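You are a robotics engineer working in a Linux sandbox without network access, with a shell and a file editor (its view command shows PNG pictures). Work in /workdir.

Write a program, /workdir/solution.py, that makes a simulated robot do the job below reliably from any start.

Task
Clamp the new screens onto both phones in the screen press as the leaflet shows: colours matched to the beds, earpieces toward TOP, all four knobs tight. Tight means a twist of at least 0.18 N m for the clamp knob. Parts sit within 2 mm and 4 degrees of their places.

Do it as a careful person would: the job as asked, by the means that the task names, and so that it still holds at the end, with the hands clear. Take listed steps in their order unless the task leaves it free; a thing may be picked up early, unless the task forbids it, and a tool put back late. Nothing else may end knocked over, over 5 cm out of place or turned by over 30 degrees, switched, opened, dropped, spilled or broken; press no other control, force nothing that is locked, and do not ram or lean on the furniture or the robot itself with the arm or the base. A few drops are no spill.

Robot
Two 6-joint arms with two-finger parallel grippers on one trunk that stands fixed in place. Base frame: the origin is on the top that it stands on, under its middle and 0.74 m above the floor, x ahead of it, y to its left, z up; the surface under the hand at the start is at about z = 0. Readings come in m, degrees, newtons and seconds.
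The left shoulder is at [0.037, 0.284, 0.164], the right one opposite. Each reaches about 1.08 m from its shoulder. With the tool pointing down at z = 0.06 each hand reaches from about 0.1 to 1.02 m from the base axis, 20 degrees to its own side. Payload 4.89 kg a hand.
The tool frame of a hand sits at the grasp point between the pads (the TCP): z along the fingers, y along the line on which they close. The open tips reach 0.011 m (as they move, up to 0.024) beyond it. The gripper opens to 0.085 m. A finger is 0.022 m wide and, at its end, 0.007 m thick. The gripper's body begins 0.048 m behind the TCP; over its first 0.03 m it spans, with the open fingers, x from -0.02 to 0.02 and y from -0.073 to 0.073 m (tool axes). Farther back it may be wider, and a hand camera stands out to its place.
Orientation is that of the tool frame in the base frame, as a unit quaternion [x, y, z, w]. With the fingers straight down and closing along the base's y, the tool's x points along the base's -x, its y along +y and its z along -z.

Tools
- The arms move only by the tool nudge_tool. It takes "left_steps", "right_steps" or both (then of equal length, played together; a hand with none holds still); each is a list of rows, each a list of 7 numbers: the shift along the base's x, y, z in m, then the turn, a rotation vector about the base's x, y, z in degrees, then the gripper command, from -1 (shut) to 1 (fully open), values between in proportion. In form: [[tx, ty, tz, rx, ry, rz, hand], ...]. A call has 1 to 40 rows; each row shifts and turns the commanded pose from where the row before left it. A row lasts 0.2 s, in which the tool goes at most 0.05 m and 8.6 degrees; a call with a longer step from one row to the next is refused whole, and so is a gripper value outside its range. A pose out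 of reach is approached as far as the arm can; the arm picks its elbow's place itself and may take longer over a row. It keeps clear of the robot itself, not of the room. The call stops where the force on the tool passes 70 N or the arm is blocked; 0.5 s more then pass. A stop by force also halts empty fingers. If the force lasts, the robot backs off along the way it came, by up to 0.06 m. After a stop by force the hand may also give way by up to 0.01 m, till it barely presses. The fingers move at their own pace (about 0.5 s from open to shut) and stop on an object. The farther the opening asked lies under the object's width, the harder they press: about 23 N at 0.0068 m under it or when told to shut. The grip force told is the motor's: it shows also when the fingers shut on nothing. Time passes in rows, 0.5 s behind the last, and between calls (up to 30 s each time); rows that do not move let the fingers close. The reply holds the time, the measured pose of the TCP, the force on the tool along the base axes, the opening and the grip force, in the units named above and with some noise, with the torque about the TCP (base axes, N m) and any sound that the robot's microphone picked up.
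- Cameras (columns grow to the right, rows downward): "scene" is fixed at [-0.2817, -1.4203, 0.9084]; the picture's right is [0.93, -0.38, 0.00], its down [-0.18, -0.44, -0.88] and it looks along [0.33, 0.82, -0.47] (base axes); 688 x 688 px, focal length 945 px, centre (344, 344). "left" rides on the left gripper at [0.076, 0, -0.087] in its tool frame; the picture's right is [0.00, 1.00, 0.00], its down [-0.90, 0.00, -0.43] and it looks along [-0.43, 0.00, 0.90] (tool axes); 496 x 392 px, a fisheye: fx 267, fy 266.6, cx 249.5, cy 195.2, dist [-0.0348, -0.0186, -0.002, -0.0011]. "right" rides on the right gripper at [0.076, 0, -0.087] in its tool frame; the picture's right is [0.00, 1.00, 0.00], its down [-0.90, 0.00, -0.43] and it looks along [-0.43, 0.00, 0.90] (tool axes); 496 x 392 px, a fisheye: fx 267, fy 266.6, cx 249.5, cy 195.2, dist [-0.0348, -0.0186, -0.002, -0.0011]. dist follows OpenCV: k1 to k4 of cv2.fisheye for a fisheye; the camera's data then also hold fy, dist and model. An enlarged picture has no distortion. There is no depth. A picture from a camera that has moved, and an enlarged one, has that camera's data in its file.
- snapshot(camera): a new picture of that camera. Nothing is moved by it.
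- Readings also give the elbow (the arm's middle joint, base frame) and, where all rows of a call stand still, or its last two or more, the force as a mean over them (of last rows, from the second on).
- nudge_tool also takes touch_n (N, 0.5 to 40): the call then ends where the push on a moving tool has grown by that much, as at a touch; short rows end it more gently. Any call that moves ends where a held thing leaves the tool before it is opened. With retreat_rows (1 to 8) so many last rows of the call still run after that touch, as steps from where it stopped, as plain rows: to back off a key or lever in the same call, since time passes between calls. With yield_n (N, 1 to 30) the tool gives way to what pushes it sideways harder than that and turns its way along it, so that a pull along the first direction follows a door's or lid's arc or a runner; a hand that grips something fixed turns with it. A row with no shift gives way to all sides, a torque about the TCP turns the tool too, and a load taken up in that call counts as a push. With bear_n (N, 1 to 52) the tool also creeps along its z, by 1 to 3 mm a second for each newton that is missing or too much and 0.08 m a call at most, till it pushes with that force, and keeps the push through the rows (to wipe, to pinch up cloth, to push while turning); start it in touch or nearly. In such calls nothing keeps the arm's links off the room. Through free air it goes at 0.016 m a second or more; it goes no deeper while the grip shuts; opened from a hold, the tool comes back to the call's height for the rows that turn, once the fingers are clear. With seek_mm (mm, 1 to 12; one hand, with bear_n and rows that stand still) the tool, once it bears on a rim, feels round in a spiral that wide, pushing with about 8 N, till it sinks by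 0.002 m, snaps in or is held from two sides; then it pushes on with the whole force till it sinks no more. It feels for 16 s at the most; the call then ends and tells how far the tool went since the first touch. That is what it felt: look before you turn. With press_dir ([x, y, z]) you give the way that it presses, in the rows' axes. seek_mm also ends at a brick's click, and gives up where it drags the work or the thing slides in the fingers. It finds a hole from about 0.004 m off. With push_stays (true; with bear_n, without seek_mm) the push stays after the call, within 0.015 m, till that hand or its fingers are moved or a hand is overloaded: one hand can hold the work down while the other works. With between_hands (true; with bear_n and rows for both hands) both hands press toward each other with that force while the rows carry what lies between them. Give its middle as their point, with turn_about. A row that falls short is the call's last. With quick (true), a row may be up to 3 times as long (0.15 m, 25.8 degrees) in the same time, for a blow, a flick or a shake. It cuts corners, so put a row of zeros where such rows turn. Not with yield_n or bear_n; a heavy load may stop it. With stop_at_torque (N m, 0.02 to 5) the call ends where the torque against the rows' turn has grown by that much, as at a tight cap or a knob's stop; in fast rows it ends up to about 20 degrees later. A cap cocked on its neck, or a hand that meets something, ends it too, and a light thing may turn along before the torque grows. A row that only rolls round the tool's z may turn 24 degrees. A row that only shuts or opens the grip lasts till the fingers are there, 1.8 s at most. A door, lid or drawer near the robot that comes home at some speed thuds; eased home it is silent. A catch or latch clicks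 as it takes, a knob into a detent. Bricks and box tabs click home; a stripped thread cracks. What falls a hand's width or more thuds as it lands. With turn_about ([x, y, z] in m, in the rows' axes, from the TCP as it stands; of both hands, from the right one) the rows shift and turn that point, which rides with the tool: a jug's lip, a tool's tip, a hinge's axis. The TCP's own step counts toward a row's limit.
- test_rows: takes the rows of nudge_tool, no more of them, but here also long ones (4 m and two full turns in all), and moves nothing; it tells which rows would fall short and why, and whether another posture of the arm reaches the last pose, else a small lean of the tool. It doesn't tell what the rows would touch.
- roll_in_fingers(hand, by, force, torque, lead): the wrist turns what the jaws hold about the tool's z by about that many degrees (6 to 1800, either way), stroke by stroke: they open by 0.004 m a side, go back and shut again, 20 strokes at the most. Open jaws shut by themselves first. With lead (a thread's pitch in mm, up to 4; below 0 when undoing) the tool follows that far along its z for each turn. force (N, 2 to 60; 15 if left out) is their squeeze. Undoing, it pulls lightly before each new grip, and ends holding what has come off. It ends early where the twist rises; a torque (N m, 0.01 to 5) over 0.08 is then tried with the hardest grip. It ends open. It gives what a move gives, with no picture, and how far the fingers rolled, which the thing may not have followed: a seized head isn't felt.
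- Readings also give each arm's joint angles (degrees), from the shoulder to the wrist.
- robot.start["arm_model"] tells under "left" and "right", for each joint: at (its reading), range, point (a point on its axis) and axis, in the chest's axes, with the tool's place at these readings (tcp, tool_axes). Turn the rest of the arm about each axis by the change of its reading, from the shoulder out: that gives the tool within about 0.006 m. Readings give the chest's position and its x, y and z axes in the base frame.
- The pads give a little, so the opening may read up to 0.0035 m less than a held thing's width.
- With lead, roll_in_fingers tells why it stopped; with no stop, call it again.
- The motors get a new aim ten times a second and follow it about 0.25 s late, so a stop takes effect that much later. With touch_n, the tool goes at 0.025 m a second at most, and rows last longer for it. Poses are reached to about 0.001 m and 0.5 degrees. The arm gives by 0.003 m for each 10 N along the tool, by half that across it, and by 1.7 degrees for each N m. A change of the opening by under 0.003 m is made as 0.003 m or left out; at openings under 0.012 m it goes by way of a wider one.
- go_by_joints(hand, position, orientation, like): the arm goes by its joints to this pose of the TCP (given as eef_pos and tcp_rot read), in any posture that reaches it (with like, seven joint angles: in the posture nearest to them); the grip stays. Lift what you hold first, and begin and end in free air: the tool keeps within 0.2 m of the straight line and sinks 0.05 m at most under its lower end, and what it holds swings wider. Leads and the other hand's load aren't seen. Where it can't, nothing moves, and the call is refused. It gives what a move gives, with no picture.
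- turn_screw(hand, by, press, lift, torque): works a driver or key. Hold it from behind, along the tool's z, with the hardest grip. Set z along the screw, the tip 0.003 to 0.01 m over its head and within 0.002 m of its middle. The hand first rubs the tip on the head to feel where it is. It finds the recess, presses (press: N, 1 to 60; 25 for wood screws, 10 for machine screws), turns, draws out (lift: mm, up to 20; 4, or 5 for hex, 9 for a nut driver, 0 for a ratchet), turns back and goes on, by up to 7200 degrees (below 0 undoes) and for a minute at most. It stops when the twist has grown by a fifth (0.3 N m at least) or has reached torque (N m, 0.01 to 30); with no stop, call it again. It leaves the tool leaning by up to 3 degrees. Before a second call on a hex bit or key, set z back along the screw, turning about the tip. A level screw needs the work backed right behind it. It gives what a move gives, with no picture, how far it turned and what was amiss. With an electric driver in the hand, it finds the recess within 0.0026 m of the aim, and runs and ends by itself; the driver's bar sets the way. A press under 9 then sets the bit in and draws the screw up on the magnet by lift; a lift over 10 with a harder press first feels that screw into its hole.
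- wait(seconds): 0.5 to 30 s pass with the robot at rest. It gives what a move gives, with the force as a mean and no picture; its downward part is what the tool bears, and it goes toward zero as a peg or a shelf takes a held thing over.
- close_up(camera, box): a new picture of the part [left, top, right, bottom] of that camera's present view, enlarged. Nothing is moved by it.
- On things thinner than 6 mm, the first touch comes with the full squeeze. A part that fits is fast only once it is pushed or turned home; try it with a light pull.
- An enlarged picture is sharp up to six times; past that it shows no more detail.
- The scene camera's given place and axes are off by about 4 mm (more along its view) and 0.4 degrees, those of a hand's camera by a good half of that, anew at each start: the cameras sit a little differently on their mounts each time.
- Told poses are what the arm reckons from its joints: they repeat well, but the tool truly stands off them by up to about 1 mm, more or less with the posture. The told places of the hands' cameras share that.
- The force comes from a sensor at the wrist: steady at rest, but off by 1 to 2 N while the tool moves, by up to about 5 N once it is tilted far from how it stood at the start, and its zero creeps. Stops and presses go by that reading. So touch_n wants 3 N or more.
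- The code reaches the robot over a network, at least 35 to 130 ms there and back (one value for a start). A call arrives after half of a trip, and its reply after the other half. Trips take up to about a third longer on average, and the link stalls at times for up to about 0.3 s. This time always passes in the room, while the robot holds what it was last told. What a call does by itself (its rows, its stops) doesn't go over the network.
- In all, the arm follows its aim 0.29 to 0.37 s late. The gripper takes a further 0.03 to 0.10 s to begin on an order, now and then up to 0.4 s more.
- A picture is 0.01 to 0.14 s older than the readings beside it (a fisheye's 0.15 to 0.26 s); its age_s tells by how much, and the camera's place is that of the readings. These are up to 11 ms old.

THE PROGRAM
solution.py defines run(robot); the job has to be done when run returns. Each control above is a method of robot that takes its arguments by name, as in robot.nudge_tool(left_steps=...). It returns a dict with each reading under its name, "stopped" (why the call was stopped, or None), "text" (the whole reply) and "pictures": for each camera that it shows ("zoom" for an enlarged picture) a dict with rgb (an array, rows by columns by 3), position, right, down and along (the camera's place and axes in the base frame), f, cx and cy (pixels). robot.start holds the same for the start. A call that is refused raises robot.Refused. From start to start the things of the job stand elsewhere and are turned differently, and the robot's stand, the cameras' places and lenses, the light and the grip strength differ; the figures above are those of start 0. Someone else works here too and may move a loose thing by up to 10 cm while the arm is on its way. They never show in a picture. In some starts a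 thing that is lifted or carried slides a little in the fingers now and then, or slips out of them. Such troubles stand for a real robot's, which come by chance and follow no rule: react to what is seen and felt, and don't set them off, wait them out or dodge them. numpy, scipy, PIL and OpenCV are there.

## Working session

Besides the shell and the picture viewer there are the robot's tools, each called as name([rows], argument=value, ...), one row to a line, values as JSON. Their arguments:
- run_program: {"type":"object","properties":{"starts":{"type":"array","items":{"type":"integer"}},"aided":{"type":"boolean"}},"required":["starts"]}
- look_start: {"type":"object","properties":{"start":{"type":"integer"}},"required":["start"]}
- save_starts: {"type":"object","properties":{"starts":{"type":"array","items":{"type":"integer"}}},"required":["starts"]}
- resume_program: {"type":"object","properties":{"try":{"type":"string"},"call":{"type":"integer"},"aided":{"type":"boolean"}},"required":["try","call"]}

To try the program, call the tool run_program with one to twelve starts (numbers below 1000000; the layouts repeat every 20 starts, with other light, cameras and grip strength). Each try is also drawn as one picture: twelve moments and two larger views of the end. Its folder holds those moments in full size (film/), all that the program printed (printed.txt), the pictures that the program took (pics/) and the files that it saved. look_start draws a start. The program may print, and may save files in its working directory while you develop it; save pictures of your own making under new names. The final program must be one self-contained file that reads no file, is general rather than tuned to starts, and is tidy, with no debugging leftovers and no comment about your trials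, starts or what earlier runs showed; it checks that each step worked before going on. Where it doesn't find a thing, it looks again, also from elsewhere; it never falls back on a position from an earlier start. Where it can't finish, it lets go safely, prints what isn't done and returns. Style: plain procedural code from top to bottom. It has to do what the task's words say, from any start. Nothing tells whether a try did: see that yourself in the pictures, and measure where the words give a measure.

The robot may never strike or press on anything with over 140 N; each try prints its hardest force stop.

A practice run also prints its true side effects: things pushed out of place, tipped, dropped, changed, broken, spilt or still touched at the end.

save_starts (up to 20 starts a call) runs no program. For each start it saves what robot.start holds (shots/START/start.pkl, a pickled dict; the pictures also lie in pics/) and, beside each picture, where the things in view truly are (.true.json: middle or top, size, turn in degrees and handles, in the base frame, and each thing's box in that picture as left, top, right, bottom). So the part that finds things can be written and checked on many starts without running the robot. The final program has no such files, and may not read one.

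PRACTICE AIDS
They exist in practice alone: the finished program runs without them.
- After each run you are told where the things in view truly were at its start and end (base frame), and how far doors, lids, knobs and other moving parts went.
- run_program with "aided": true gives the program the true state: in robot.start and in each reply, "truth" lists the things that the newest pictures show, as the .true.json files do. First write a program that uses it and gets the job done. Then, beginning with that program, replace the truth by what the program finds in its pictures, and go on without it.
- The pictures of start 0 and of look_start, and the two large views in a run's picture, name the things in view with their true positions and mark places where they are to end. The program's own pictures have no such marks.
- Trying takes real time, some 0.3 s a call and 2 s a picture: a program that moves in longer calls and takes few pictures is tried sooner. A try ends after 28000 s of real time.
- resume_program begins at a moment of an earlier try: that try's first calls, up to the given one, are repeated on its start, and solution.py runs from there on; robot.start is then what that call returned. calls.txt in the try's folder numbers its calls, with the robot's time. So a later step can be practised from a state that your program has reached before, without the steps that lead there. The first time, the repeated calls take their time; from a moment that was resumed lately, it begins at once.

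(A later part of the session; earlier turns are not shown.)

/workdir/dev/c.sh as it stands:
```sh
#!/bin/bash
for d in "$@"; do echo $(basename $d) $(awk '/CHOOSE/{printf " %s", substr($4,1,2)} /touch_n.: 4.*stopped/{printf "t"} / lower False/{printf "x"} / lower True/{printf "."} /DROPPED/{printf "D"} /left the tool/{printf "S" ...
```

run_program(starts=[200,201,202,203,204,205,206,207,208,209,210,211], aided=true)

```text
start 200: the program ran to its end; ended at 2380 s after 947 calls; force stops 0; side effects: none; picture: runs/043_start200/film.png
truly, at the start (base frame, m): white phone body middle [0.212, 0.332, 0.015], turned -94.0 degrees; white phone screen middle [0.219, 0.42, 0.012], turned -94.0 degrees; rubber pad middle [0.368, 0.321, 0.013], turned -94.0 degrees; pressure plate middle [0.374, 0.409, 0.014], turned -94.0 degrees; clamp bar middle [0.396, 0.247, 0.005], turned 91.0 degrees; black phone body middle [0.272, -0.048, 0.015], turned -89.0 degrees; black phone screen middle [0.273, -0.136, 0.012], turned -89.0 degrees; rubber pad middle [0.428, -0.047, 0.013], turned -89.0 degrees; pressure plate middle [0.429, -0.135, 0.014], turned -89.0 degrees; clamp bar middle [0.385, -0.395, 0.005], turned -95.0 degrees; clamp knob middle [0.276, 0.567, 0.01], turned 129.0 degrees; clamp knob middle [0.431, 0.551, 0.01], turned 156.0 degrees; clamp knob middle [0.422, -0.258, 0.01], turned -114.0 degrees; clamp knob middle [0.358, -0.316, 0.01], turned -109.0 degrees; press leaflet middle [0.63, 0.08, 0.133], turned -91.0 degrees; ribbed screen rest middle [0.35, -0.092, 0.006], turned -89.0 degrees
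truly, at the end (base frame, m): white phone body middle [0.368, 0.181, 0.02], turned -90.0 degrees; white phone screen middle [0.368, 0.18, 0.025], turned -90.0 degrees; rubber pad middle [0.368, 0.181, 0.028], turned -90.0 degrees; pressure plate middle [0.368, 0.181, 0.033], turned -90.0 degrees; clamp bar middle [0.368, 0.181, 0.041], turned 90.0 degrees; black phone body middle [0.368, 0.089, 0.02], turned -90.0 degrees; black phone screen middle [0.368, 0.089, 0.025], turned -90.0 degrees; rubber pad middle [0.368, 0.089, 0.028], turned -90.0 degrees; pressure plate middle [0.368, 0.089, 0.033], turned -90.0 degrees; clamp bar middle [0.369, 0.089, 0.041], turned -90.0 degrees; clamp knob middle [0.452, 0.089, 0.057], turned 98.0 degrees; clamp knob middle [0.284, 0.181, 0.057], turned 121.0 degrees; clamp knob middle [0.452, 0.181, 0.057], turned -151.0 degrees; clamp knob middle [0.284, 0.089, 0.057], turned -169.0 degrees; press leaflet middle [0.63, 0.08, 0.133], turned -91.0 degrees; ribbed screen rest middle [0.35, -0.092, 0.006], turned -89.0 degrees
Both screens are clamped and all four knobs are tight.

start 201: the program ran to its end; ended at 2115 s after 879 calls; force stops 0; side effects: none; picture: runs/043_start201/film.png
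truly, at the start (base frame, m): white phone body middle [0.209, 0.283, 0.015], turned -83.0 degrees; white phone screen middle [0.198, 0.37, 0.012], turned -83.0 degrees; rubber pad middle [0.364, 0.303, 0.013], turned -83.0 degrees; pressure plate middle [0.352, 0.391, 0.014], turned -83.0 degrees; clamp bar middle [0.236, 0.556, 0.005], turned -152.0 degrees; black phone body middle [0.271, -0.047, 0.015], turned -84.0 degrees; black phone screen middle [0.281, -0.135, 0.012], turned -84.0 degrees; rubber pad middle [0.426, -0.03, 0.013], turned -84.0 degrees; pressure plate middle [0.436, -0.117, 0.014], turned -84.0 degrees; clamp bar middle [0.539, -0.34, 0.005], turned -46.0 degrees; clamp knob middle [0.32, 0.578, 0.01], turned -170.0 degrees; clamp knob middle [0.486, 0.459, 0.01], turned -92.0 degrees; clamp knob middle [0.23, -0.235, 0.01], turned -95.0 degrees; clamp knob middle [0.402, -0.372, 0.01], turned 55.0 degrees; press leaflet middle [0.639, 0.177, 0.133], turned -88.0 degrees; ribbed screen rest middle [0.354, -0.082, 0.006], turned -84.0 degrees
truly, at the end (base frame, m): white phone body middle [0.368, 0.181, 0.02], turned -90.0 degrees; white phone screen middle [0.368, 0.181, 0.025], turned -90.0 degrees; rubber pad middle [0.368, 0.181, 0.028], turned -90.0 degrees; pressure plate middle [0.368, 0.181, 0.033], turned -90.0 degrees; clamp bar middle [0.368, 0.181, 0.041], turned -90.0 degrees; black phone body middle [0.368, 0.089, 0.02], turned -90.0 degrees; black phone screen middle [0.368, 0.089, 0.025], turned -90.0 degrees; rubber pad middle [0.368, 0.089, 0.028], turned -90.0 degrees; pressure plate middle [0.368, 0.089, 0.033], turned -90.0 degrees; clamp bar middle [0.367, 0.088, 0.041], turned -90.0 degrees; clamp knob middle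 [0.452, 0.181, 0.057], turned 163.0 degrees; clamp knob middle [0.284, 0.181, 0.057], turned 175.0 degrees; clamp knob middle [0.284, 0.089, 0.057], turned -156.0 degrees; clamp knob middle [0.452, 0.089, 0.057], turned 35.0 degrees; ribbed screen rest middle [0.354, -0.082, 0.006], turned -84.0 degrees; press leaflet middle [0.639, 0.177, 0.133], turned -88.0 degrees
Both screens are clamped and all four knobs are tight.

start 202: the program ran to its end; ended at 2103 s after 883 calls; force stops 0; side effects: none; picture: runs/043_start202/film.png
truly, at the start (base frame, m): white phone body middle [0.211, 0.199, 0.015], turned -96.0 degrees; white phone screen middle [0.22, 0.287, 0.012], turned -96.0 degrees; rubber pad middle [0.366, 0.184, 0.013], turned -96.0 degrees; pressure plate middle [0.375, 0.271, 0.014], turned -96.0 degrees; clamp bar middle [0.4, 0.415, 0.005], turned -72.0 degrees; black phone body middle [0.24, -0.117, 0.015], turned -91.0 degrees; black phone screen middle [0.239, -0.205, 0.012], turned -91.0 degrees; rubber pad middle [0.396, -0.12, 0.013], turned -91.0 degrees; pressure plate middle [0.395, -0.208, 0.014], turned -91.0 degrees; clamp bar middle [0.609, -0.27, 0.005], turned 80.0 degrees; clamp knob middle [0.317, 0.52, 0.01], turned -155.0 degrees; clamp knob middle [0.247, 0.38, 0.01], turned -165.0 degrees; clamp knob middle [0.266, -0.323, 0.01], turned 111.0 degrees; clamp knob middle [0.335, -0.416, 0.01], turned -174.0 degrees; press leaflet middle [0.6, 0.02, 0.133], turned -92.0 degrees; ribbed screen rest middle [0.317, -0.162, 0.006], turned -91.0 degrees
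truly, at the end (base frame, m): white phone body middle [0.368, 0.081, 0.02], turned -90.0 degrees; white phone screen middle [0.368, 0.081, 0.025], turned -90.0 degrees; rubber pad middle [0.368, 0.081, 0.028], turned -90.0 degrees; pressure plate middle [0.368, 0.081, 0.033], turned -90.0 degrees; clamp bar middle [0.369, 0.081, 0.041], turned -90.0 degrees; black phone body middle [0.368, -0.011, 0.02], turned -90.0 degrees; black phone screen middle [0.368, -0.011, 0.025], turned -90.0 degrees; rubber pad middle [0.368, -0.011, 0.029], turned -90.0 degrees; pressure plate middle [0.368, -0.011, 0.033], turned -90.0 degrees; clamp bar middle [0.368, -0.011, 0.041], turned 90.0 degrees; clamp knob middle [0.452, -0.011, 0.057], turned -100.0 degrees; clamp knob middle [0.284, 0.081, 0.057], turned 145.0 degrees; clamp knob middle [0.452, 0.081, 0.057], turned 67.0 degrees; clamp knob middle [0.284, -0.011, 0.056], turned 49.0 degrees; press leaflet middle [0.596, 0.027, 0.133], turned -93.0 degrees; ribbed screen rest middle [0.318, -0.162, 0.006], turned -91.0 degrees
Both screens are clamped and all four knobs are tight.

start 203: the program ran to its end; ended at 2233 s after 1040 calls; force stops 1, the hardest at 70 N; side effects: none; picture: runs/043_start203/film.png
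truly, at the start (base frame, m): white phone body middle [0.177, 0.155, 0.015], turned -98.0 degrees; white phone screen middle [0.19, 0.242, 0.012], turned -98.0 degrees; rubber pad middle [0.332, 0.133, 0.013], turned -98.0 degrees; pressure plate middle [0.344, 0.22, 0.014], turned -98.0 degrees; clamp bar middle [0.484, 0.367, 0.005], turned -18.0 degrees; black phone body middle [0.096, -0.172, 0.015], turned -100.0 degrees; black phone screen middle [0.08, -0.258, 0.012], turned -100.0 degrees; rubber pad middle [0.25, -0.2, 0.013], turned -100.0 degrees; pressure plate middle [0.234, -0.287, 0.014], turned -100.0 degrees; clamp bar middle [0.282, -0.463, 0.005], turned 3.0 degrees; clamp knob middle [0.354, 0.379, 0.01], turned 54.0 degrees; clamp knob middle [0.285, 0.494, 0.01], turned -151.0 degrees; clamp knob middle [0.224, -0.421, 0.01], turned -172.0 degrees; clamp knob middle [0.386, -0.359, 0.01], turned -64.0 degrees; press leaflet middle [0.545, 0.001, 0.133], turned -91.0 degrees; red phone middle [0.296, -0.73, 0.029], turned -90.0 degrees
truly, at the end (base frame, m): white phone body middle [0.268, 0.031, 0.02], turned -90.0 degrees; white phone screen middle [0.268, 0.031, 0.025], turned -90.0 degrees; rubber pad middle [0.268, 0.031, 0.028], turned -90.0 degrees; pressure plate middle [0.268, 0.031, 0.033], turned -90.0 degrees; clamp bar middle [0.268, 0.031, 0.041], turned -90.0 degrees; black phone body middle [0.267, -0.061, 0.02], turned -90.0 degrees; black phone screen middle [0.268, -0.061, 0.025], turned -90.0 degrees; rubber pad middle [0.268, -0.061, 0.028], turned -90.0 degrees; pressure plate middle [0.268, -0.061, 0.033], turned -90.0 degrees; clamp bar middle [0.268, -0.061, 0.041], turned 90.0 degrees; clamp knob middle [0.184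, 0.031, 0.057], turned -27.0 degrees; clamp knob middle [0.352, -0.061, 0.057], turned 12.0 degrees; clamp knob middle [0.184, -0.061, 0.057], turned 144.0 degrees; clamp knob middle [0.352, 0.031, 0.057], turned -104.0 degrees; press leaflet middle [0.545, 0.001, 0.133], turned -91.0 degrees; ribbed screen rest middle [0.261, 0.188, 0.006], turned -98.0 degrees
Both screens are clamped and all four knobs are tight.

start 204: the program ran to its end; ended at 2116 s after 873 calls; force stops 0; side effects: none; picture: runs/043_start204/film.png
truly, at the start (base frame, m): white phone body middle [0.231, 0.241, 0.015], turned -84.0 degrees; white phone screen middle [0.221, 0.329, 0.012], turned -84.0 degrees; rubber pad middle [0.386, 0.259, 0.013], turned -84.0 degrees; pressure plate middle [0.376, 0.346, 0.014], turned -84.0 degrees; clamp bar middle [0.487, 0.472, 0.005], turned -178.0 degrees; black phone body middle [0.202, -0.087, 0.015], turned -85.0 degrees; black phone screen middle [0.209, -0.174, 0.012], turned -85.0 degrees; rubber pad middle [0.357, -0.074, 0.013], turned -85.0 degrees; pressure plate middle [0.364, -0.162, 0.014], turned -85.0 degrees; clamp bar middle [0.211, -0.311, 0.005], turned -101.0 degrees; clamp knob middle [0.335, 0.517, 0.01], turned -148.0 degrees; clamp knob middle [0.232, 0.439, 0.01], turned -17.0 degrees; clamp knob middle [0.502, -0.266, 0.01], turned 157.0 degrees; clamp knob middle [0.528, -0.357, 0.01], turned 125.0 degrees; press leaflet middle [0.591, 0.11, 0.133], turned -88.0 degrees; ribbed screen rest middle [0.283, -0.124, 0.006], turned -85.0 degrees
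truly, at the end (base frame, m): white phone body middle [0.318, 0.131, 0.02], turned -90.0 degrees; white phone screen middle [0.318, 0.131, 0.025], turned -90.0 degrees; rubber pad middle [0.318, 0.131, 0.028], turned -90.0 degrees; pressure plate middle [0.318, 0.131, 0.033], turned -90.0 degrees; clamp bar middle [0.319, 0.13, 0.041], turned -90.0 degrees; black phone body middle [0.318, 0.039, 0.02], turned -90.0 degrees; black phone screen middle [0.318, 0.038, 0.025], turned -90.0 degrees; rubber pad middle [0.318, 0.039, 0.028], turned -90.0 degrees; pressure plate middle [0.318, 0.039, 0.033], turned -90.0 degrees; clamp bar middle [0.318, 0.038, 0.041], turned -90.0 degrees; clamp knob middle [0.402, 0.131, 0.057], turned -173.0 degrees; clamp knob middle [0.234, 0.131, 0.057], turned -67.0 degrees; clamp knob middle [0.234, 0.039, 0.057], turned 69.0 degrees; clamp knob middle [0.402, 0.039, 0.057], turned 79.0 degrees; press leaflet middle [0.591, 0.11, 0.133], turned -88.0 degrees; ribbed screen rest middle [0.283, -0.124, 0.006], turned -85.0 degrees
Both screens are clamped and all four knobs are tight.

start 205: the program ran to its end; ended at 2167 s after 893 calls; force stops 0; side effects: none; picture: runs/043_start205/film.png
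truly, at the start (base frame, m): white phone body middle [0.235, 0.238, 0.015], turned -78.0 degrees; white phone screen middle [0.217, 0.324, 0.012], turned -78.0 degrees; rubber pad middle [0.388, 0.269, 0.013], turned -78.0 degrees; pressure plate middle [0.37, 0.356, 0.014], turned -78.0 degrees; clamp bar middle [0.389, 0.448, 0.005], turned -85.0 degrees; black phone body middle [0.237, -0.074, 0.015], turned -88.0 degrees; black phone screen middle [0.24, -0.162, 0.012], turned -88.0 degrees; rubber pad middle [0.393, -0.069, 0.013], turned -88.0 degrees; pressure plate middle [0.396, -0.157, 0.014], turned -88.0 degrees; clamp bar middle [0.467, -0.401, 0.005], turned 159.0 degrees; clamp knob middle [0.233, 0.474, 0.01], turned -107.0 degrees; clamp knob middle [0.464, 0.592, 0.01], turned 91.0 degrees; clamp knob middle [0.296, -0.276, 0.01], turned 41.0 degrees; clamp knob middle [0.355, -0.402, 0.01], turned 144.0 degrees; press leaflet middle [0.592, 0.096, 0.133], turned -89.0 degrees; ribbed screen rest middle [0.316, -0.116, 0.006], turned -88.0 degrees
truly, at the end (base frame, m): white phone body middle [0.318, 0.131, 0.02], turned -90.0 degrees; white phone screen middle [0.318, 0.131, 0.025], turned -90.0 degrees; rubber pad middle [0.318, 0.131, 0.028], turned -90.0 degrees; pressure plate middle [0.318, 0.131, 0.033], turned -90.0 degrees; clamp bar middle [0.319, 0.131, 0.041], turned -90.0 degrees; black phone body middle [0.318, 0.039, 0.02], turned -90.0 degrees; black phone screen middle [0.318, 0.039, 0.025], turned -90.0 degrees; rubber pad middle [0.318, 0.039, 0.028], turned -90.0 degrees; pressure plate middle [0.318, 0.039, 0.033], turned -90.0 degrees; clamp bar middle [0.318, 0.039, 0.041], turned 90.0 degrees; clamp knob middle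 [0.234, 0.131, 0.057], turned 158.0 degrees; clamp knob middle [0.402, 0.039, 0.057], turned 51.0 degrees; clamp knob middle [0.402, 0.131, 0.057], turned 15.0 degrees; clamp knob middle [0.234, 0.039, 0.057], turned 101.0 degrees; press leaflet middle [0.592, 0.096, 0.133], turned -89.0 degrees; ribbed screen rest middle [0.317, -0.116, 0.006], turned -88.0 degrees
Both screens are clamped and all four knobs are tight.

start 206: the program ran to its end; ended at 2136 s after 892 calls; force stops 0; side effects: none; picture: runs/043_start206/film.png
truly, at the start (base frame, m): white phone body middle [0.274, 0.284, 0.015], turned -82.0 degrees; white phone screen middle [0.262, 0.371, 0.012], turned -82.0 degrees; rubber pad middle [0.429, 0.306, 0.013], turned -82.0 degrees; pressure plate middle [0.417, 0.393, 0.014], turned -82.0 degrees; clamp bar middle [0.185, 0.517, 0.005], turned -88.0 degrees; black phone body middle [0.24, -0.042, 0.015], turned -94.0 degrees; black phone screen middle [0.233, -0.129, 0.012], turned -94.0 degrees; rubber pad middle [0.395, -0.053, 0.013], turned -94.0 degrees; pressure plate middle [0.389, -0.141, 0.014], turned -94.0 degrees; clamp bar middle [0.381, -0.249, 0.005], turned -90.0 degrees; clamp knob middle [0.351, 0.61, 0.01], turned -153.0 degrees; clamp knob middle [0.464, 0.513, 0.01], turned 125.0 degrees; clamp knob middle [0.337, -0.357, 0.01], turned -26.0 degrees; press leaflet middle [0.651, 0.212, 0.133], turned -90.0 degrees; ribbed screen rest middle [0.346, 0.338, 0.006], turned -82.0 degrees
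truly, at the end (base frame, m): white phone body middle [0.368, 0.181, 0.02], turned -90.0 degrees; white phone screen middle [0.368, 0.181, 0.025], turned -90.0 degrees; rubber pad middle [0.368, 0.181, 0.028], turned -90.0 degrees; pressure plate middle [0.368, 0.181, 0.033], turned -90.0 degrees; clamp bar middle [0.368, 0.181, 0.041], turned -90.0 degrees; black phone body middle [0.368, 0.089, 0.02], turned -90.0 degrees; black phone screen middle [0.368, 0.089, 0.025], turned -90.0 degrees; rubber pad middle [0.368, 0.089, 0.028], turned -90.0 degrees; pressure plate middle [0.368, 0.089, 0.033], turned -90.0 degrees; clamp bar middle [0.368, 0.089, 0.041], turned -90.0 degrees; clamp knob middle [0.452, 0.181, 0.057], turned 178.0 degrees; clamp knob middle [0.284, 0.181, 0.057], turned 61.0 degrees; clamp knob middle [0.452, 0.089, 0.057], turned -65.0 degrees; clamp knob middle [0.284, 0.089, 0.057], turned -159.0 degrees; ribbed screen rest middle [0.314, -0.091, 0.006], turned -94.0 degrees; press leaflet middle [0.651, 0.212, 0.133], turned -90.0 degrees
Both screens are clamped and all four knobs are tight.

start 207: the program ran to its end; ended at 2346 s after 937 calls; force stops 0; side effects: none; picture: runs/043_start207/film.png
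truly, at the start (base frame, m): white phone body middle [0.165, 0.223, 0.015], turned -93.0 degrees; white phone screen middle [0.17, 0.311, 0.012], turned -93.0 degrees; rubber pad middle [0.32, 0.215, 0.013], turned -93.0 degrees; pressure plate middle [0.325, 0.302, 0.014], turned -93.0 degrees; clamp bar middle [0.462, 0.421, 0.005], turned -91.0 degrees; black phone body middle [0.276, -0.117, 0.015], turned -92.0 degrees; black phone screen middle [0.274, -0.205, 0.012], turned -92.0 degrees; rubber pad middle [0.432, -0.121, 0.013], turned -92.0 degrees; pressure plate middle [0.43, -0.209, 0.014], turned -92.0 degrees; clamp bar middle [0.483, -0.366, 0.005], turned -124.0 degrees; clamp knob middle [0.398, 0.544, 0.01], turned -2.0 degrees; clamp knob middle [0.232, 0.397, 0.01], turned -151.0 degrees; clamp knob middle [0.346, -0.368, 0.01], turned -128.0 degrees; clamp knob middle [0.16, -0.327, 0.01], turned -167.0 degrees; press leaflet middle [0.636, 0.057, 0.133], turned -89.0 degrees; red phone middle [0.396, -0.68, 0.029], turned -90.0 degrees
truly, at the end (base frame, m): white phone body middle [0.368, 0.081, 0.02], turned -90.0 degrees; white phone screen middle [0.368, 0.081, 0.025], turned -90.0 degrees; rubber pad middle [0.368, 0.081, 0.028], turned -90.0 degrees; pressure plate middle [0.368, 0.081, 0.033], turned -90.0 degrees; clamp bar middle [0.368, 0.081, 0.041], turned -90.0 degrees; black phone body middle [0.368, -0.011, 0.02], turned -90.0 degrees; black phone screen middle [0.368, -0.011, 0.025], turned -90.0 degrees; rubber pad middle [0.368, -0.011, 0.028], turned -90.0 degrees; pressure plate middle [0.368, -0.011, 0.033], turned -90.0 degrees; clamp bar middle [0.368, -0.011, 0.041], turned -90.0 degrees; clamp knob middle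 [0.452, -0.011, 0.057], turned -43.0 degrees; clamp knob middle [0.284, 0.081, 0.057], turned 162.0 degrees; clamp knob middle [0.452, 0.081, 0.057], turned -172.0 degrees; clamp knob middle [0.284, -0.011, 0.057], turned 155.0 degrees; press leaflet middle [0.636, 0.057, 0.133], turned -89.0 degrees; ribbed screen rest middle [0.353, -0.163, 0.006], turned -92.0 degrees
Both screens are clamped and all four knobs are tight.

start 208: the program ran to its end; ended at 2209 s after 941 calls; force stops 0; side effects: none; picture: runs/043_start208/film.png
truly, at the start (base frame, m): white phone body middle [0.23, 0.3, 0.015], turned -96.0 degrees; white phone screen middle [0.239, 0.388, 0.012], turned -96.0 degrees; rubber pad middle [0.385, 0.284, 0.013], turned -96.0 degrees; pressure plate middle [0.394, 0.372, 0.014], turned -96.0 degrees; clamp bar middle [0.475, 0.496, 0.005], turned -101.0 degrees; black phone body middle [0.3, -0.046, 0.015], turned -90.0 degrees; black phone screen middle [0.3, -0.134, 0.012], turned -90.0 degrees; rubber pad middle [0.456, -0.046, 0.013], turned -90.0 degrees; pressure plate middle [0.456, -0.134, 0.014], turned -90.0 degrees; clamp bar middle [0.333, -0.307, 0.005], turned 87.0 degrees; clamp knob middle [0.28, 0.609, 0.01], turned 104.0 degrees; clamp knob middle [0.259, 0.525, 0.01], turned 85.0 degrees; clamp knob middle [0.367, -0.229, 0.01], turned 172.0 degrees; clamp knob middle [0.609, -0.241, 0.01], turned -24.0 degrees; press leaflet middle [0.642, 0.135, 0.133], turned -90.0 degrees; ribbed screen rest middle [0.378, -0.09, 0.006], turned -90.0 degrees
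truly, at the end (base frame, m): white phone body middle [0.368, 0.181, 0.02], turned -90.0 degrees; white phone screen middle [0.368, 0.181, 0.025], turned -90.0 degrees; rubber pad middle [0.368, 0.181, 0.029], turned -91.0 degrees; pressure plate middle [0.368, 0.181, 0.034], turned -91.0 degrees; clamp bar middle [0.369, 0.18, 0.042], turned -90.0 degrees; black phone body middle [0.368, 0.089, 0.02], turned -90.0 degrees; black phone screen middle [0.368, 0.089, 0.025], turned -90.0 degrees; rubber pad middle [0.368, 0.089, 0.028], turned -90.0 degrees; pressure plate middle [0.368, 0.089, 0.033], turned -90.0 degrees; clamp bar middle [0.368, 0.089, 0.041], turned 90.0 degrees; clamp knob middle [0.452, 0.089, 0.057], turned 57.0 degrees; clamp knob middle [0.284, 0.181, 0.056], turned -19.0 degrees; clamp knob middle [0.452, 0.181, 0.057], turned 133.0 degrees; clamp knob middle [0.284, 0.089, 0.057], turned -73.0 degrees; ribbed screen rest middle [0.378, -0.09, 0.006], turned -90.0 degrees; press leaflet middle [0.642, 0.135, 0.133], turned -90.0 degrees
Both screens are clamped and all four knobs are tight.

start 209: the program ran to its end; ended at 2027 s after 864 calls; force stops 0; side effects: none; picture: runs/043_start209/film.png
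truly, at the start (base frame, m): white phone body middle [0.157, 0.12, 0.015], turned -75.0 degrees; white phone screen middle [0.135, 0.205, 0.012], turned -75.0 degrees; rubber pad middle [0.308, 0.16, 0.013], turned -75.0 degrees; pressure plate middle [0.286, 0.245, 0.014], turned -75.0 degrees; clamp bar middle [0.287, 0.371, 0.005], turned 84.0 degrees; black phone body middle [0.191, -0.157, 0.015], turned -91.0 degrees; black phone screen middle [0.189, -0.245, 0.012], turned -91.0 degrees; rubber pad middle [0.347, -0.159, 0.013], turned -91.0 degrees; pressure plate middle [0.345, -0.247, 0.014], turned -91.0 degrees; clamp bar middle [0.236, -0.376, 0.005], turned -89.0 degrees; clamp knob middle [0.273, 0.454, 0.01], turned 132.0 degrees; clamp knob middle [0.46, 0.277, 0.01], turned -80.0 degrees; clamp knob middle [0.396, -0.338, 0.01], turned 87.0 degrees; clamp knob middle [0.514, -0.306, 0.01], turned -134.0 degrees; press leaflet middle [0.567, 0.0, 0.133], turned -91.0 degrees
truly, at the end (base frame, m): white phone body middle [0.318, 0.031, 0.02], turned -90.0 degrees; white phone screen middle [0.318, 0.031, 0.025], turned -90.0 degrees; rubber pad middle [0.318, 0.031, 0.028], turned -90.0 degrees; pressure plate middle [0.318, 0.031, 0.033], turned -90.0 degrees; clamp bar middle [0.318, 0.031, 0.041], turned 90.0 degrees; black phone body middle [0.318, -0.061, 0.02], turned -90.0 degrees; black phone screen middle [0.318, -0.061, 0.025], turned -90.0 degrees; rubber pad middle [0.318, -0.061, 0.028], turned -90.0 degrees; pressure plate middle [0.318, -0.061, 0.033], turned -90.0 degrees; clamp bar middle [0.318, -0.061, 0.041], turned -90.0 degrees; clamp knob middle [0.402, -0.061, 0.057], turned 89.0 degrees; clamp knob middle [0.234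, 0.031, 0.057], turned -115.0 degrees; clamp knob middle [0.234, -0.061, 0.057], turned 43.0 degrees; clamp knob middle [0.402, 0.031, 0.057], turned -178.0 degrees; press leaflet middle [0.568, 0.001, 0.133], turned -90.0 degrees; ribbed screen rest middle [0.268, -0.202, 0.006], turned -91.0 degrees
Both screens are clamped and all four knobs are tight.

start 210: the program ran to its end; ended at 2274 s after 940 calls; force stops 0; side effects: none; picture: runs/043_start210/film.png
truly, at the start (base frame, m): white phone body middle [0.266, 0.304, 0.015], turned -91.0 degrees; white phone screen middle [0.267, 0.392, 0.012], turned -91.0 degrees; rubber pad middle [0.422, 0.302, 0.013], turned -91.0 degrees; pressure plate middle [0.423, 0.39, 0.014], turned -91.0 degrees; clamp bar middle [0.157, 0.544, 0.005], turned 119.0 degrees; black phone body middle [0.212, -0.035, 0.015], turned -106.0 degrees; black phone screen middle [0.188, -0.12, 0.012], turned -106.0 degrees; rubber pad middle [0.362, -0.078, 0.013], turned -106.0 degrees; pressure plate middle [0.338, -0.162, 0.014], turned -106.0 degrees; clamp bar middle [0.518, -0.29, 0.005], turned -166.0 degrees; clamp knob middle [0.283, 0.534, 0.01], turned -88.0 degrees; clamp knob middle [0.495, 0.539, 0.01], turned 61.0 degrees; clamp knob middle [0.323, -0.367, 0.01], turned 168.0 degrees; clamp knob middle [0.367, -0.298, 0.01], turned -134.0 degrees; press leaflet middle [0.62, 0.168, 0.133], turned -88.0 degrees; ribbed screen rest middle [0.345, 0.347, 0.006], turned -91.0 degrees
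truly, at the end (base frame, m): white phone body middle [0.368, 0.181, 0.02], turned -90.0 degrees; white phone screen middle [0.368, 0.181, 0.025], turned -90.0 degrees; rubber pad middle [0.369, 0.181, 0.028], turned -90.0 degrees; pressure plate middle [0.368, 0.181, 0.033], turned -90.0 degrees; clamp bar middle [0.369, 0.181, 0.041], turned 90.0 degrees; black phone body middle [0.368, 0.089, 0.02], turned -90.0 degrees; black phone screen middle [0.367, 0.089, 0.025], turned -90.0 degrees; rubber pad middle [0.368, 0.089, 0.028], turned -90.0 degrees; pressure plate middle [0.368, 0.089, 0.033], turned -90.0 degrees; clamp bar middle [0.368, 0.089, 0.041], turned -90.0 degrees; clamp knob middle [0.284, 0.181, 0.057], turned -131.0 degrees; clamp knob middle [0.452, 0.181, 0.057], turned 19.0 degrees; clamp knob middle [0.452, 0.089, 0.057], turned 125.0 degrees; clamp knob middle [0.284, 0.089, 0.056], turned 115.0 degrees; ribbed screen rest middle [0.275, -0.099, 0.006], turned -106.0 degrees; press leaflet middle [0.62, 0.168, 0.133], turned -88.0 degrees
Both screens are clamped and all four knobs are tight.

start 211: the program ran to its end; ended at 2044 s after 885 calls; force stops 0; side effects: none; picture: runs/043_start211/film.png
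truly, at the start (base frame, m): white phone body middle [0.228, 0.302, 0.015], turned -84.0 degrees; white phone screen middle [0.22, 0.39, 0.012], turned -84.0 degrees; rubber pad middle [0.384, 0.318, 0.013], turned -84.0 degrees; pressure plate middle [0.375, 0.406, 0.014], turned -84.0 degrees; clamp bar middle [0.285, 0.588, 0.005], turned -151.0 degrees; black phone body middle [0.233, -0.077, 0.015], turned -77.0 degrees; black phone screen middle [0.252, -0.163, 0.012], turned -77.0 degrees; rubber pad middle [0.385, -0.044, 0.013], turned -77.0 degrees; pressure plate middle [0.404, -0.13, 0.014], turned -77.0 degrees; clamp bar middle [0.51, -0.354, 0.005], turned -117.0 degrees; clamp knob middle [0.495, 0.513, 0.01], turned 62.0 degrees; clamp knob middle [0.379, 0.546, 0.01], turned -142.0 degrees; clamp knob middle [0.44, -0.256, 0.01], turned 74.0 degrees; clamp knob middle [0.381, -0.349, 0.01], turned 12.0 degrees; press leaflet middle [0.637, 0.237, 0.133], turned -88.0 degrees; ribbed screen rest middle [0.318, -0.103, 0.006], turned -77.0 degrees
truly, at the end (base frame, m): white phone body middle [0.368, 0.181, 0.02], turned -90.0 degrees; white phone screen middle [0.368, 0.181, 0.025], turned -90.0 degrees; rubber pad middle [0.369, 0.181, 0.028], turned -90.0 degrees; pressure plate middle [0.368, 0.181, 0.033], turned -90.0 degrees; clamp bar middle [0.368, 0.181, 0.041], turned -90.0 degrees; black phone body middle [0.368, 0.088, 0.02], turned -90.0 degrees; black phone screen middle [0.367, 0.089, 0.025], turned -90.0 degrees; rubber pad middle [0.368, 0.089, 0.028], turned -90.0 degrees; pressure plate middle [0.368, 0.089, 0.033], turned -90.0 degrees; clamp bar middle [0.368, 0.089, 0.041], turned -90.0 degrees; clamp knob middle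 [0.452, 0.181, 0.057], turned 28.0 degrees; clamp knob middle [0.284, 0.181, 0.057], turned 114.0 degrees; clamp knob middle [0.284, 0.089, 0.057], turned 38.0 degrees; clamp knob middle [0.452, 0.089, 0.057], turned -43.0 degrees; ribbed screen rest middle [0.318, -0.103, 0.006], turned -77.0 degrees; press leaflet middle [0.637, 0.237, 0.133], turned -88.0 degrees
Both screens are clamped and all four knobs are tight.
```

```bash
cd /workdir; dev/c.sh runs/043_*; cat runs/043_*/printed.txt | sort | uniq -c; grep -n -i "70 N\|passed\|overload" runs/043_start203/dbg.txt | head
```

```text
043_start200 U bot.| bot.| sct.| sct.| pat.| pat.| plt.| plt.| bat.| ba.| kn knt.| knt.| knS knt.| knt.|
043_start201 U bot.| bot.| sct.| sctt.| pat.| pat.| plt.| plt.| bat.| bat.| knt.| knt.| knt.| knt.|
043_start202 U bottt.| bot.| sct.| sct.| pat.| patt.| plt.| plt.| ba.| ba.| knt.| knt.| knt.| knt.|
043_start203 U bot.| botttttxt.| sct.| scp sct.| pat.| pat.| plt.| plt.| ba.| bat.| knt.| knt.| knt.| knt.|
043_start204 U bot.| bot.| sct.| sct.| pat.| pat.| plt.| pl.| bat.| bat.| knt.| knt.| knt.| knt.|
043_start205 U bot.| bot.| sct.| scttt.| pat.| pat.| plt.| plt.| bat.| ba.| knt.| knt.| knt.| knt.|
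043_start206 U bot.| bot.| sct.| sct.| pattt.| pat.| plt.| plt.| bat.| ba.| knt.| knt.| knt.| knt.|s
043_start207 U bot.| bot.| sct.| sct.| pat.| patt.| plt.| plt.| ba.| ba.| knt.| knt.| knp knt.| knt.|
043_start208 U bot.| bot.| sct.| scttt.| pat.| pat.| plt.| plt.| bat.| bap ba ba.| knt.| knt.| knt.| knt.|
043_start209 U bot.| bot.| sct.| sct.| pat.| patt.| plt.| plt.| bat.| bat.| knt.| knt.| knt.| knt.|
043_start210 U bot.| bot.| sct.| sct.| pa.| pat.| plt.| plt.| ba.| ba.| knp kn knt.| knt.| knt.| knt.|
043_start211 U bot.| bot.| sctt.| sctt.| pat.| patt.| plt.| plt.| bat.| bat.| knt.| knt.| knt.| knt.|
     12 Both screens are clamped and all four knobs are tight.
284:1765.9 #871     nudge_tool {} [0.1839, 0.0305, 0.0784] 0.0269 [1.7, -0.3, -0.2] stops so far: 1, the hardest at 70 N | stopped in row 1 (left hand): the force on the tool passed its limit at 70 N (the readings are from after the stop); the commanded pose is now the measured one | 
285:1774.4 #872     roll_in_fingers {'hand': 'left', 'by': 180, 'force': 60, 'torque': 0.27, 'lead': 1.0} [0.1846, 0.0313, 0.0781] 0.0413 [1.6, -0.5, -0.4] stops so far: 1, the hardest at 70 N | fingers rolled: 180.0 | strokes: 2 | 
286:1775.7 #873     nudge_tool {} [0.1846, 0.0313, 0.0781] 0.0413 [1.6, -0.2, -0.4] stops so far: 1, the hardest at 70 N | 
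287:1777.7 #874     nudge_tool {} [0.1843, 0.0313, 0.1132] 0.0413 [1.6, -0.9, -0.9] stops so far: 1, the hardest at 70 N | 
288:1785.2 #876     nudge_tool {} [0.352, 0.0299, 0.1189] 0.0413 [1.2, -0.7, -0.9] stops so far: 1, the hardest at 70 N | 
289:1786.8 #877     nudge_tool {} [0.3514, 0.0307, 0.1016] 0.0413 [1.3, -0.8, -0.2] stops so far: 1, the hardest at 70 N | 
290:1788.1 #878     nudge_tool {} [0.3524, 0.0311, 0.1018] 0.0413 [1.1, -0.9, -0.2] stops so far: 1, the hardest at 70 N | 
291:1789.5 #879     nudge_tool {} [0.3523, 0.0301, 0.1018] 0.0413 [1.3, -0.5, -0.3] stops so far: 1, the hardest at 70 N | 
292:1790.8 #880     nudge_tool {} [0.3523, 0.0302, 0.1018] 0.0413 [1.3, -0.5, -0.2] stops so far: 1, the hardest at 70 N | 
293:1792.2 #881     nudge_tool {} [0.3517, 0.0314, 0.1016] 0.0413 [1.4, -0.9, 0.1] stops so far: 1, the hardest at 70 N | 
```

```bash
cd /workdir && cut -c1-230 runs/043_start202/dbg.txt | grep -v "roll_in\|touch_n': 5" | head -90
```

```text
 110.3 #59 ROOM 0.75 0.646 [514.0 30.0 0.0 -2.0 0.0 0.0]
 110.3 #59 LOOSE v15 pad(0.366,0.185,v9.1) pad(0.402,-0.120,v9.0) knob(0.246,0.385,v7.9) body(0.210,0.202,v7.7) plate(0.394,-0.209,v7.5) body(0.241,-0.119,v7.4) knob(0.265,-0.326,v7.0) plate(0.375,0.272,v6.9) knob(0.331,-0.417,v5.
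 160.9 #86 CALIB v24 right True [367.9 35.2 16.5 0.0 0.0 0.0] [2.8 1.5 3.3 -0.3 0.1 0.1] 1 ((2114, 1.0), (2114, 1.0))
 214.9 #117 CALIB v33 left True [368.1 35.0 16.6 0.1 0.0 0.0] [0.8 0.9 2.7 0.3 0.1 0.0] 1 ((2114, 1.0), (2114, 1.0))
 217.2 #120 CHOOSE body white [209.8 201.9 16.0 -4.0 0.0 0.0] ('left', '[0.0 0.0 10.0 0.0 0.0 0.0]', '[368.0 81.0 24.6 0.1 0.0 0.0]') cpu 9
 227.5 #126  sight v35 ('[210.9 199.4 19.3 -5.6 -0.1 -0.2]', 'rel', '[1.2 -2.5 3.3 -1.6 -0.1 -0.2]') ((686, 0.99), (694, 0.99))
 243.8 #137  pick True 0.0568
 247.9 #140  grip v36 [-0.4 0.2 0.3 0.2 0.4 0.1] ((286, 0.91), (286, 0.91))
 257.6 #146     nudge_tool {'touch_n': 4} [0.3686, 0.0815, 0.0508] 0.0568 [-1.2, -0.2, 0.4] stopped in row 8 (left hand): touch | 
 261.4 #149     nudge_tool {'touch_n': 4} [0.3685, 0.0811, 0.051] 0.0568 [-0.4, 0.1, -0.5] stopped in row 3 (left hand): touch | 
 267.0 #152     nudge_tool {'touch_n': 4} [0.368, 0.0811, 0.0345] 0.0568 [0.1, 0.0, 0.6] stopped in row 12 (left hand): touch | 
 267.0 #152  lower True [-0.3 -0.  -0.1] 0.39
 275.9 #160  sight v38 ('[367.8 81.1 24.7 0.5 0.1 -0.1]', 'rel', '[-0.2 0.1 0.1 0.4 0.1 -0.1]') ((686, 0.99), (686, 0.99))
 275.9 #160 DONE
 275.9 #162 CHOOSE body black [241.1 -119.2 16.0 0.0 0.0 0.0] ('left', '[0.0 0.0 10.0 0.0 0.0 0.0]', '[368.2 -11.0 24.6 0.1 0.0 0.0]') cpu 11
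 283.6 #168  sight v40 ('[240.4 -117.2 19.5 -0.7 -0.1 0.0]', 'rel', '[-0.7 2.0 3.5 -0.7 -0.1 0.0]') ((662, 0.97), (668, 0.97))
 300.1 #179  pick True 0.0571
 303.9 #182  grip v41 [0.1 -0.4 0.3 -0.0 0.1 -0.5] ((308, 0.94), (308, 0.94))
 312.8 #186     nudge_tool {'touch_n': 4} [0.3682, -0.0115, 0.034] 0.0571 [-0.2, -0.4, 0.8] stopped in row 17 (left hand): touch | 
 312.8 #186  lower True [ 0.1 -0.4 -0.1] 0.23
 321.6 #194  sight v43 ('[368.5 -11.3 24.3 0.2 -0.1 -0.6]', 'rel', '[0.3 -0.3 -0.4 0.1 -0.1 -0.6]') ((636, 0.95), (650, 0.96))
 321.6 #194 DONE
 335.9 #201 CHOOSE screen white [221.9 284.2 16.0 -4.0 0.0 0.0] ('right', '[0.0 0.0 15.0 0.0 0.0 0.0]', '[367.8 81.2 27.5 0.0 0.0 0.0]') cpu 13
 345.8 #207  sight v45 ('[219.4 287.0 14.4 -5.8 0.1 -0.7]', 'rel', '[-2.7 2.7 -1.6 -1.8 0.1 -0.7]') ((392, 0.92), (394, 0.92))
 356.9 #214  pick True 0.0568
 361.9 #217  grip v46 [0.1 0.7 0.1 0.1 -0.1 1.0] ((178, 0.88), (178, 0.88))
 373.1 #223     nudge_tool {'touch_n': 4} [0.3675, 0.0814, 0.0428] 0.0568 [0.3, 0.4, -0.1] stopped in row 17 (right hand): touch | 
 373.1 #223  lower True [-0.3  0.3  0.8] 0.43
 382.0 #231  sight v48 ('[367.6 81.7 27.2 -0.0 0.2 -0.3]', 'rel', '[-0.2 0.5 -0.3 -0.1 0.2 -0.3]') ((376, 0.91), (376, 0.91))
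 382.0 #231 DONE
 382.0 #233 CHOOSE screen black [243.3 -203.6 16.0 0.0 0.0 0.0] ('right', '[0.0 0.0 15.0 0.0 0.0 0.0]', '[367.9 -10.8 27.5 0.0 0.0 0.0]') cpu 14
 390.8 #239  sight v50 ('[238.9 -204.9 14.2 -0.9 0.4 0.2]', 'rel', '[-4.4 -1.3 -1.8 -0.9 0.4 0.2]') ((320, 0.99), (320, 0.99))
 406.8 #250  pick True 0.0568
 411.6 #253  grip v51 [0.2 0.2 -0.6 -0.0 -0.5 -0.4] ((106, 0.83), (138, 0.93))
 423.0 #259     nudge_tool {'touch_n': 4} [0.3674, -0.011, 0.0437] 0.0568 [0.5, -0.7, 0.2] stopped in row 17 (right hand): touch | 
 423.0 #259  lower True [-0.1  0.2 -0. ] 0.47
 431.8 #267  sight v53 ('[367.7 -10.8 26.5 0.3 -0.2 -0.1]', 'rel', '[-0.2 0.0 -1.0 0.2 -0.2 -0.1]') ((278, 0.93), (280, 0.93))
 431.8 #267 DONE
 431.8 #269 CHOOSE pad None [365.8 185.3 16.0 176.0 0.0 0.0] ('right', '[-0.0 0.0 14.0 180.0 0.0 0.0]', '[367.8 81.2 31.5 -180.0 0.0 0.0]') cpu 16
 440.5 #275  sight v55 ('[365.9 183.9 15.2 174.3 -0.0 0.0]', 'rel', '[-0.2 1.4 -0.8 -1.7 -0.0 0.0]') ((218, 0.97), (228, 0.99))
 454.1 #284  pick True 0.0568
 457.3 #287  grip v56 [0.4 0.0 0.1 -0.0 0.2 -0.0] ((98, 0.92), (98, 0.92))
 468.6 #293     nudge_tool {'touch_n': 4} [0.3677, 0.0816, 0.0456] 0.0568 [0.1, -0.5, 0.3] stopped in row 17 (right hand): touch | 
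 468.6 #293  lower True [-0.6  0.6  0.2] 0.34
 477.5 #301  sight v58 ('[367.7 81.5 31.1 -179.8 -0.2 -0.2]', 'rel', '[0.1 -0.3 -0.4 0.1 -0.2 -0.2]') ((204, 0.94), (204, 0.94))
 477.5 #301 DONE
 477.5 #303 CHOOSE pad None [402.3 -119.6 16.0 0.0 0.0 0.0] ('right', '[0.0 0.0 14.0 0.0 0.0 0.0]', '[367.9 -10.8 31.5 0.0 0.0 0.0]') cpu 17
 484.8 #309  sight v60 ('[396.1 -119.4 15.2 -0.8 -0.1 0.1]', 'rel', '[-6.2 0.1 -0.8 -0.8 -0.1 0.1]') ((232, 1.0), (232, 1.0))
 497.0 #317  pick True 0.0571
 500.2 #320  grip v61 [0.0 -0.4 0.4 0.0 -0.2 -0.7] ((86, 0.87), (86, 0.87))
 511.0 #326     nudge_tool {'touch_n': 4} [0.3685, -0.0109, 0.0505] 0.0571 [-0.3, -0.1, -0.8] stopped in row 14 (right hand): touch | 
 515.4 #329     nudge_tool {'touch_n': 4} [0.3683, -0.0113, 0.0453] 0.0571 [0.2, -0.4, 0.3] stopped in row 6 (right hand): touch | 
 515.4 #329  lower True [-0.1 -0.2  0.1] 0.08
 524.2 #337  sight v63 ('[368.3 -10.7 31.0 0.2 0.0 0.0]', 'rel', '[0.4 0.1 -0.5 0.1 0.0 0.0]') ((232, 1.0), (232, 1.0))
 524.2 #337 DONE
 524.2 #339 CHOOSE plate None [374.9 272.2 16.0 176.0 0.0 0.0] ('right', '[0.0 0.0 12.0 180.0 0.0 0.0]', '[367.8 81.2 37.5 -180.0 0.0 0.0]') cpu 18
 533.4 #345  sight v65 ('[374.7 271.3 17.1 174.3 0.1 -0.1]', 'rel', '[0.2 0.8 1.1 -1.7 0.1 -0.1]') ((232, 1.0), (232, 1.0))
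 549.7 #356  pick True 0.0568
 553.7 #359  grip v66 [-0.2 -0.2 -0.1 -0.1 -0.0 0.2] ((114, 0.99), (114, 0.99))
 564.8 #365     nudge_tool {'touch_n': 4} [0.3688, 0.0811, 0.0487] 0.0568 [0.4, -0.5, 0.0] stopped in row 17 (right hand): touch | 
 564.8 #365  lower True [ 0.3  0.  -0.9] 0.6
 573.7 #373  sight v68 ('[368.2 81.3 36.5 -179.6 0.0 -0.2]', 'rel', '[-0.3 -0.1 -0.9 0.3 0.0 -0.2]') ((232, 1.0), (232, 1.0))
 573.7 #373 DONE
 573.7 #375 CHOOSE plate None [394.1 -209.2 16.0 0.0 0.0 0.0] ('right', '[0.0 0.0 12.0 0.0 0.0 0.0]', '[367.9 -10.8 37.5 0.0 0.0 0.0]') cpu 18
 582.0 #381  sight v70 ('[394.9 -207.3 16.9 -0.8 -0.2 -0.0]', 'rel', '[0.8 1.8 0.9 -0.8 -0.2 -0.0]') ((232, 1.0), (232, 1.0))
 598.1 #392  pick True 0.0571
 602.5 #395  grip v71 [-0.0 1.2 0.6 -0.3 -0.0 0.9] ((112, 0.98), (112, 0.98))
 613.5 #401     nudge_tool {'touch_n': 4} [0.3679, -0.0111, 0.0491] 0.0571 [0.4, -0.3, -1.0] stopped in row 17 (right hand): touch | 
 613.5 #401  lower True [ 0.2 -0.1  0.1] 0.16
 622.4 #409  sight v73 ('[367.9 -10.7 36.7 0.2 0.1 0.3]', 'rel', '[-0.1 0.1 -0.8 0.2 0.1 0.3]') ((232, 1.0), (232, 1.0))
 622.4 #409 DONE
 635.9 #416 CHOOSE bar None [398.9 416.2 10.0 18.0 0.0 0.0] ('left', '[0.0 0.0 16.1 -0.0 0.0 0.0]', '[368.0 81.0 47.6 0.1 0.0 0.0]') cpu 19
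 646.8 #422  sight v75 ('[400.4 415.7 10.6 18.3 0.1 0.0]', 'rel', '[1.2 -0.9 0.6 0.3 0.1 0.0]') ((296, 0.98), (296, 0.98))
 660.5 #431  pick True 0.016
 666.8 #434  grip v76 [0.0 0.1 -0.7 0.1 -0.4 0.0] ((146, 0.97), (146, 0.97))
 678.6 #440     nudge_tool {'touch_n': 4} [0.3686, 0.081, 0.0631] 0.016 [-1.4, 0.5, 0.6] 
 678.6 #440  lower True [ 0.9  0.  -1.6] 0.58
 687.5 #448  sight v78 ('[368.9 80.6 46.6 0.2 -0.7 -0.0]', 'rel', '[0.8 -0.4 -1.0 0.1 -0.7 -0.0]') ((242, 0.89), (246, 0.9))
 687.5 #448 DONE
 701.3 #455 CHOOSE bar None [611.4 -274.3 10.0 170.0 0.0 0.0] ('right', '[0.0 0.0 16.1 180.0 0.0 0.0]', '[367.9 -10.8 47.5 -180.0 0.0 0.0]') cpu 22
 701.3 #455  travel failed right [648.8 -235.2 136.1 -10.0 0.0 0.0] at [386.1 -27.7 346.7 34.8 -0.0 -0.3]
 711.0 #461  sight v80 ('[609.1 -269.3 9.4 170.5 0.4 0.0]', 'rel', '[3.2 -4.5 -0.6 0.5 0.4 0.0]') ((306, 1.0), (306, 1.0))
 723.4 #469  pick True 0.016
 730.8 #472  grip v81 [-0.3 -0.1 0.4 0.0 -0.3 0.0] ((148, 0.98), (148, 0.98))
 742.4 #478     nudge_tool {'touch_n': 4} [0.3675, -0.0106, 0.0615] 0.016 [-0.4, -0.4, 2.0] 
 742.4 #478  lower True [ 0.1  0.4 -1.7] 0.12
 751.2 #486  sight v83 ('[368.0 -10.5 46.4 -180.0 -0.1 0.0]', 'rel', '[-0.0 -0.3 -1.0 -0.0 -0.1 0.0]') ((244, 0.9), (250, 0.91))
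 751.2 #486 DONE
 753.5 #489 CHOOSE knob None [245.8 384.9 14.0 0.0 0.0 0.0] ('right', '[0.0 0.0 8.6 60.0 0.0 0.0]', '[283.8 81.1 73.0 0.0 0.0 0.0]') cpu 23
 764.0 #495  sight v85 ('[246.4 380.6 20.3 0.0 0.0 0.0]', 'rel', '[0.5 -4.3 6.3 0.0 0.0 0.0]') ((117, 0.95), (120, 0.96))
```

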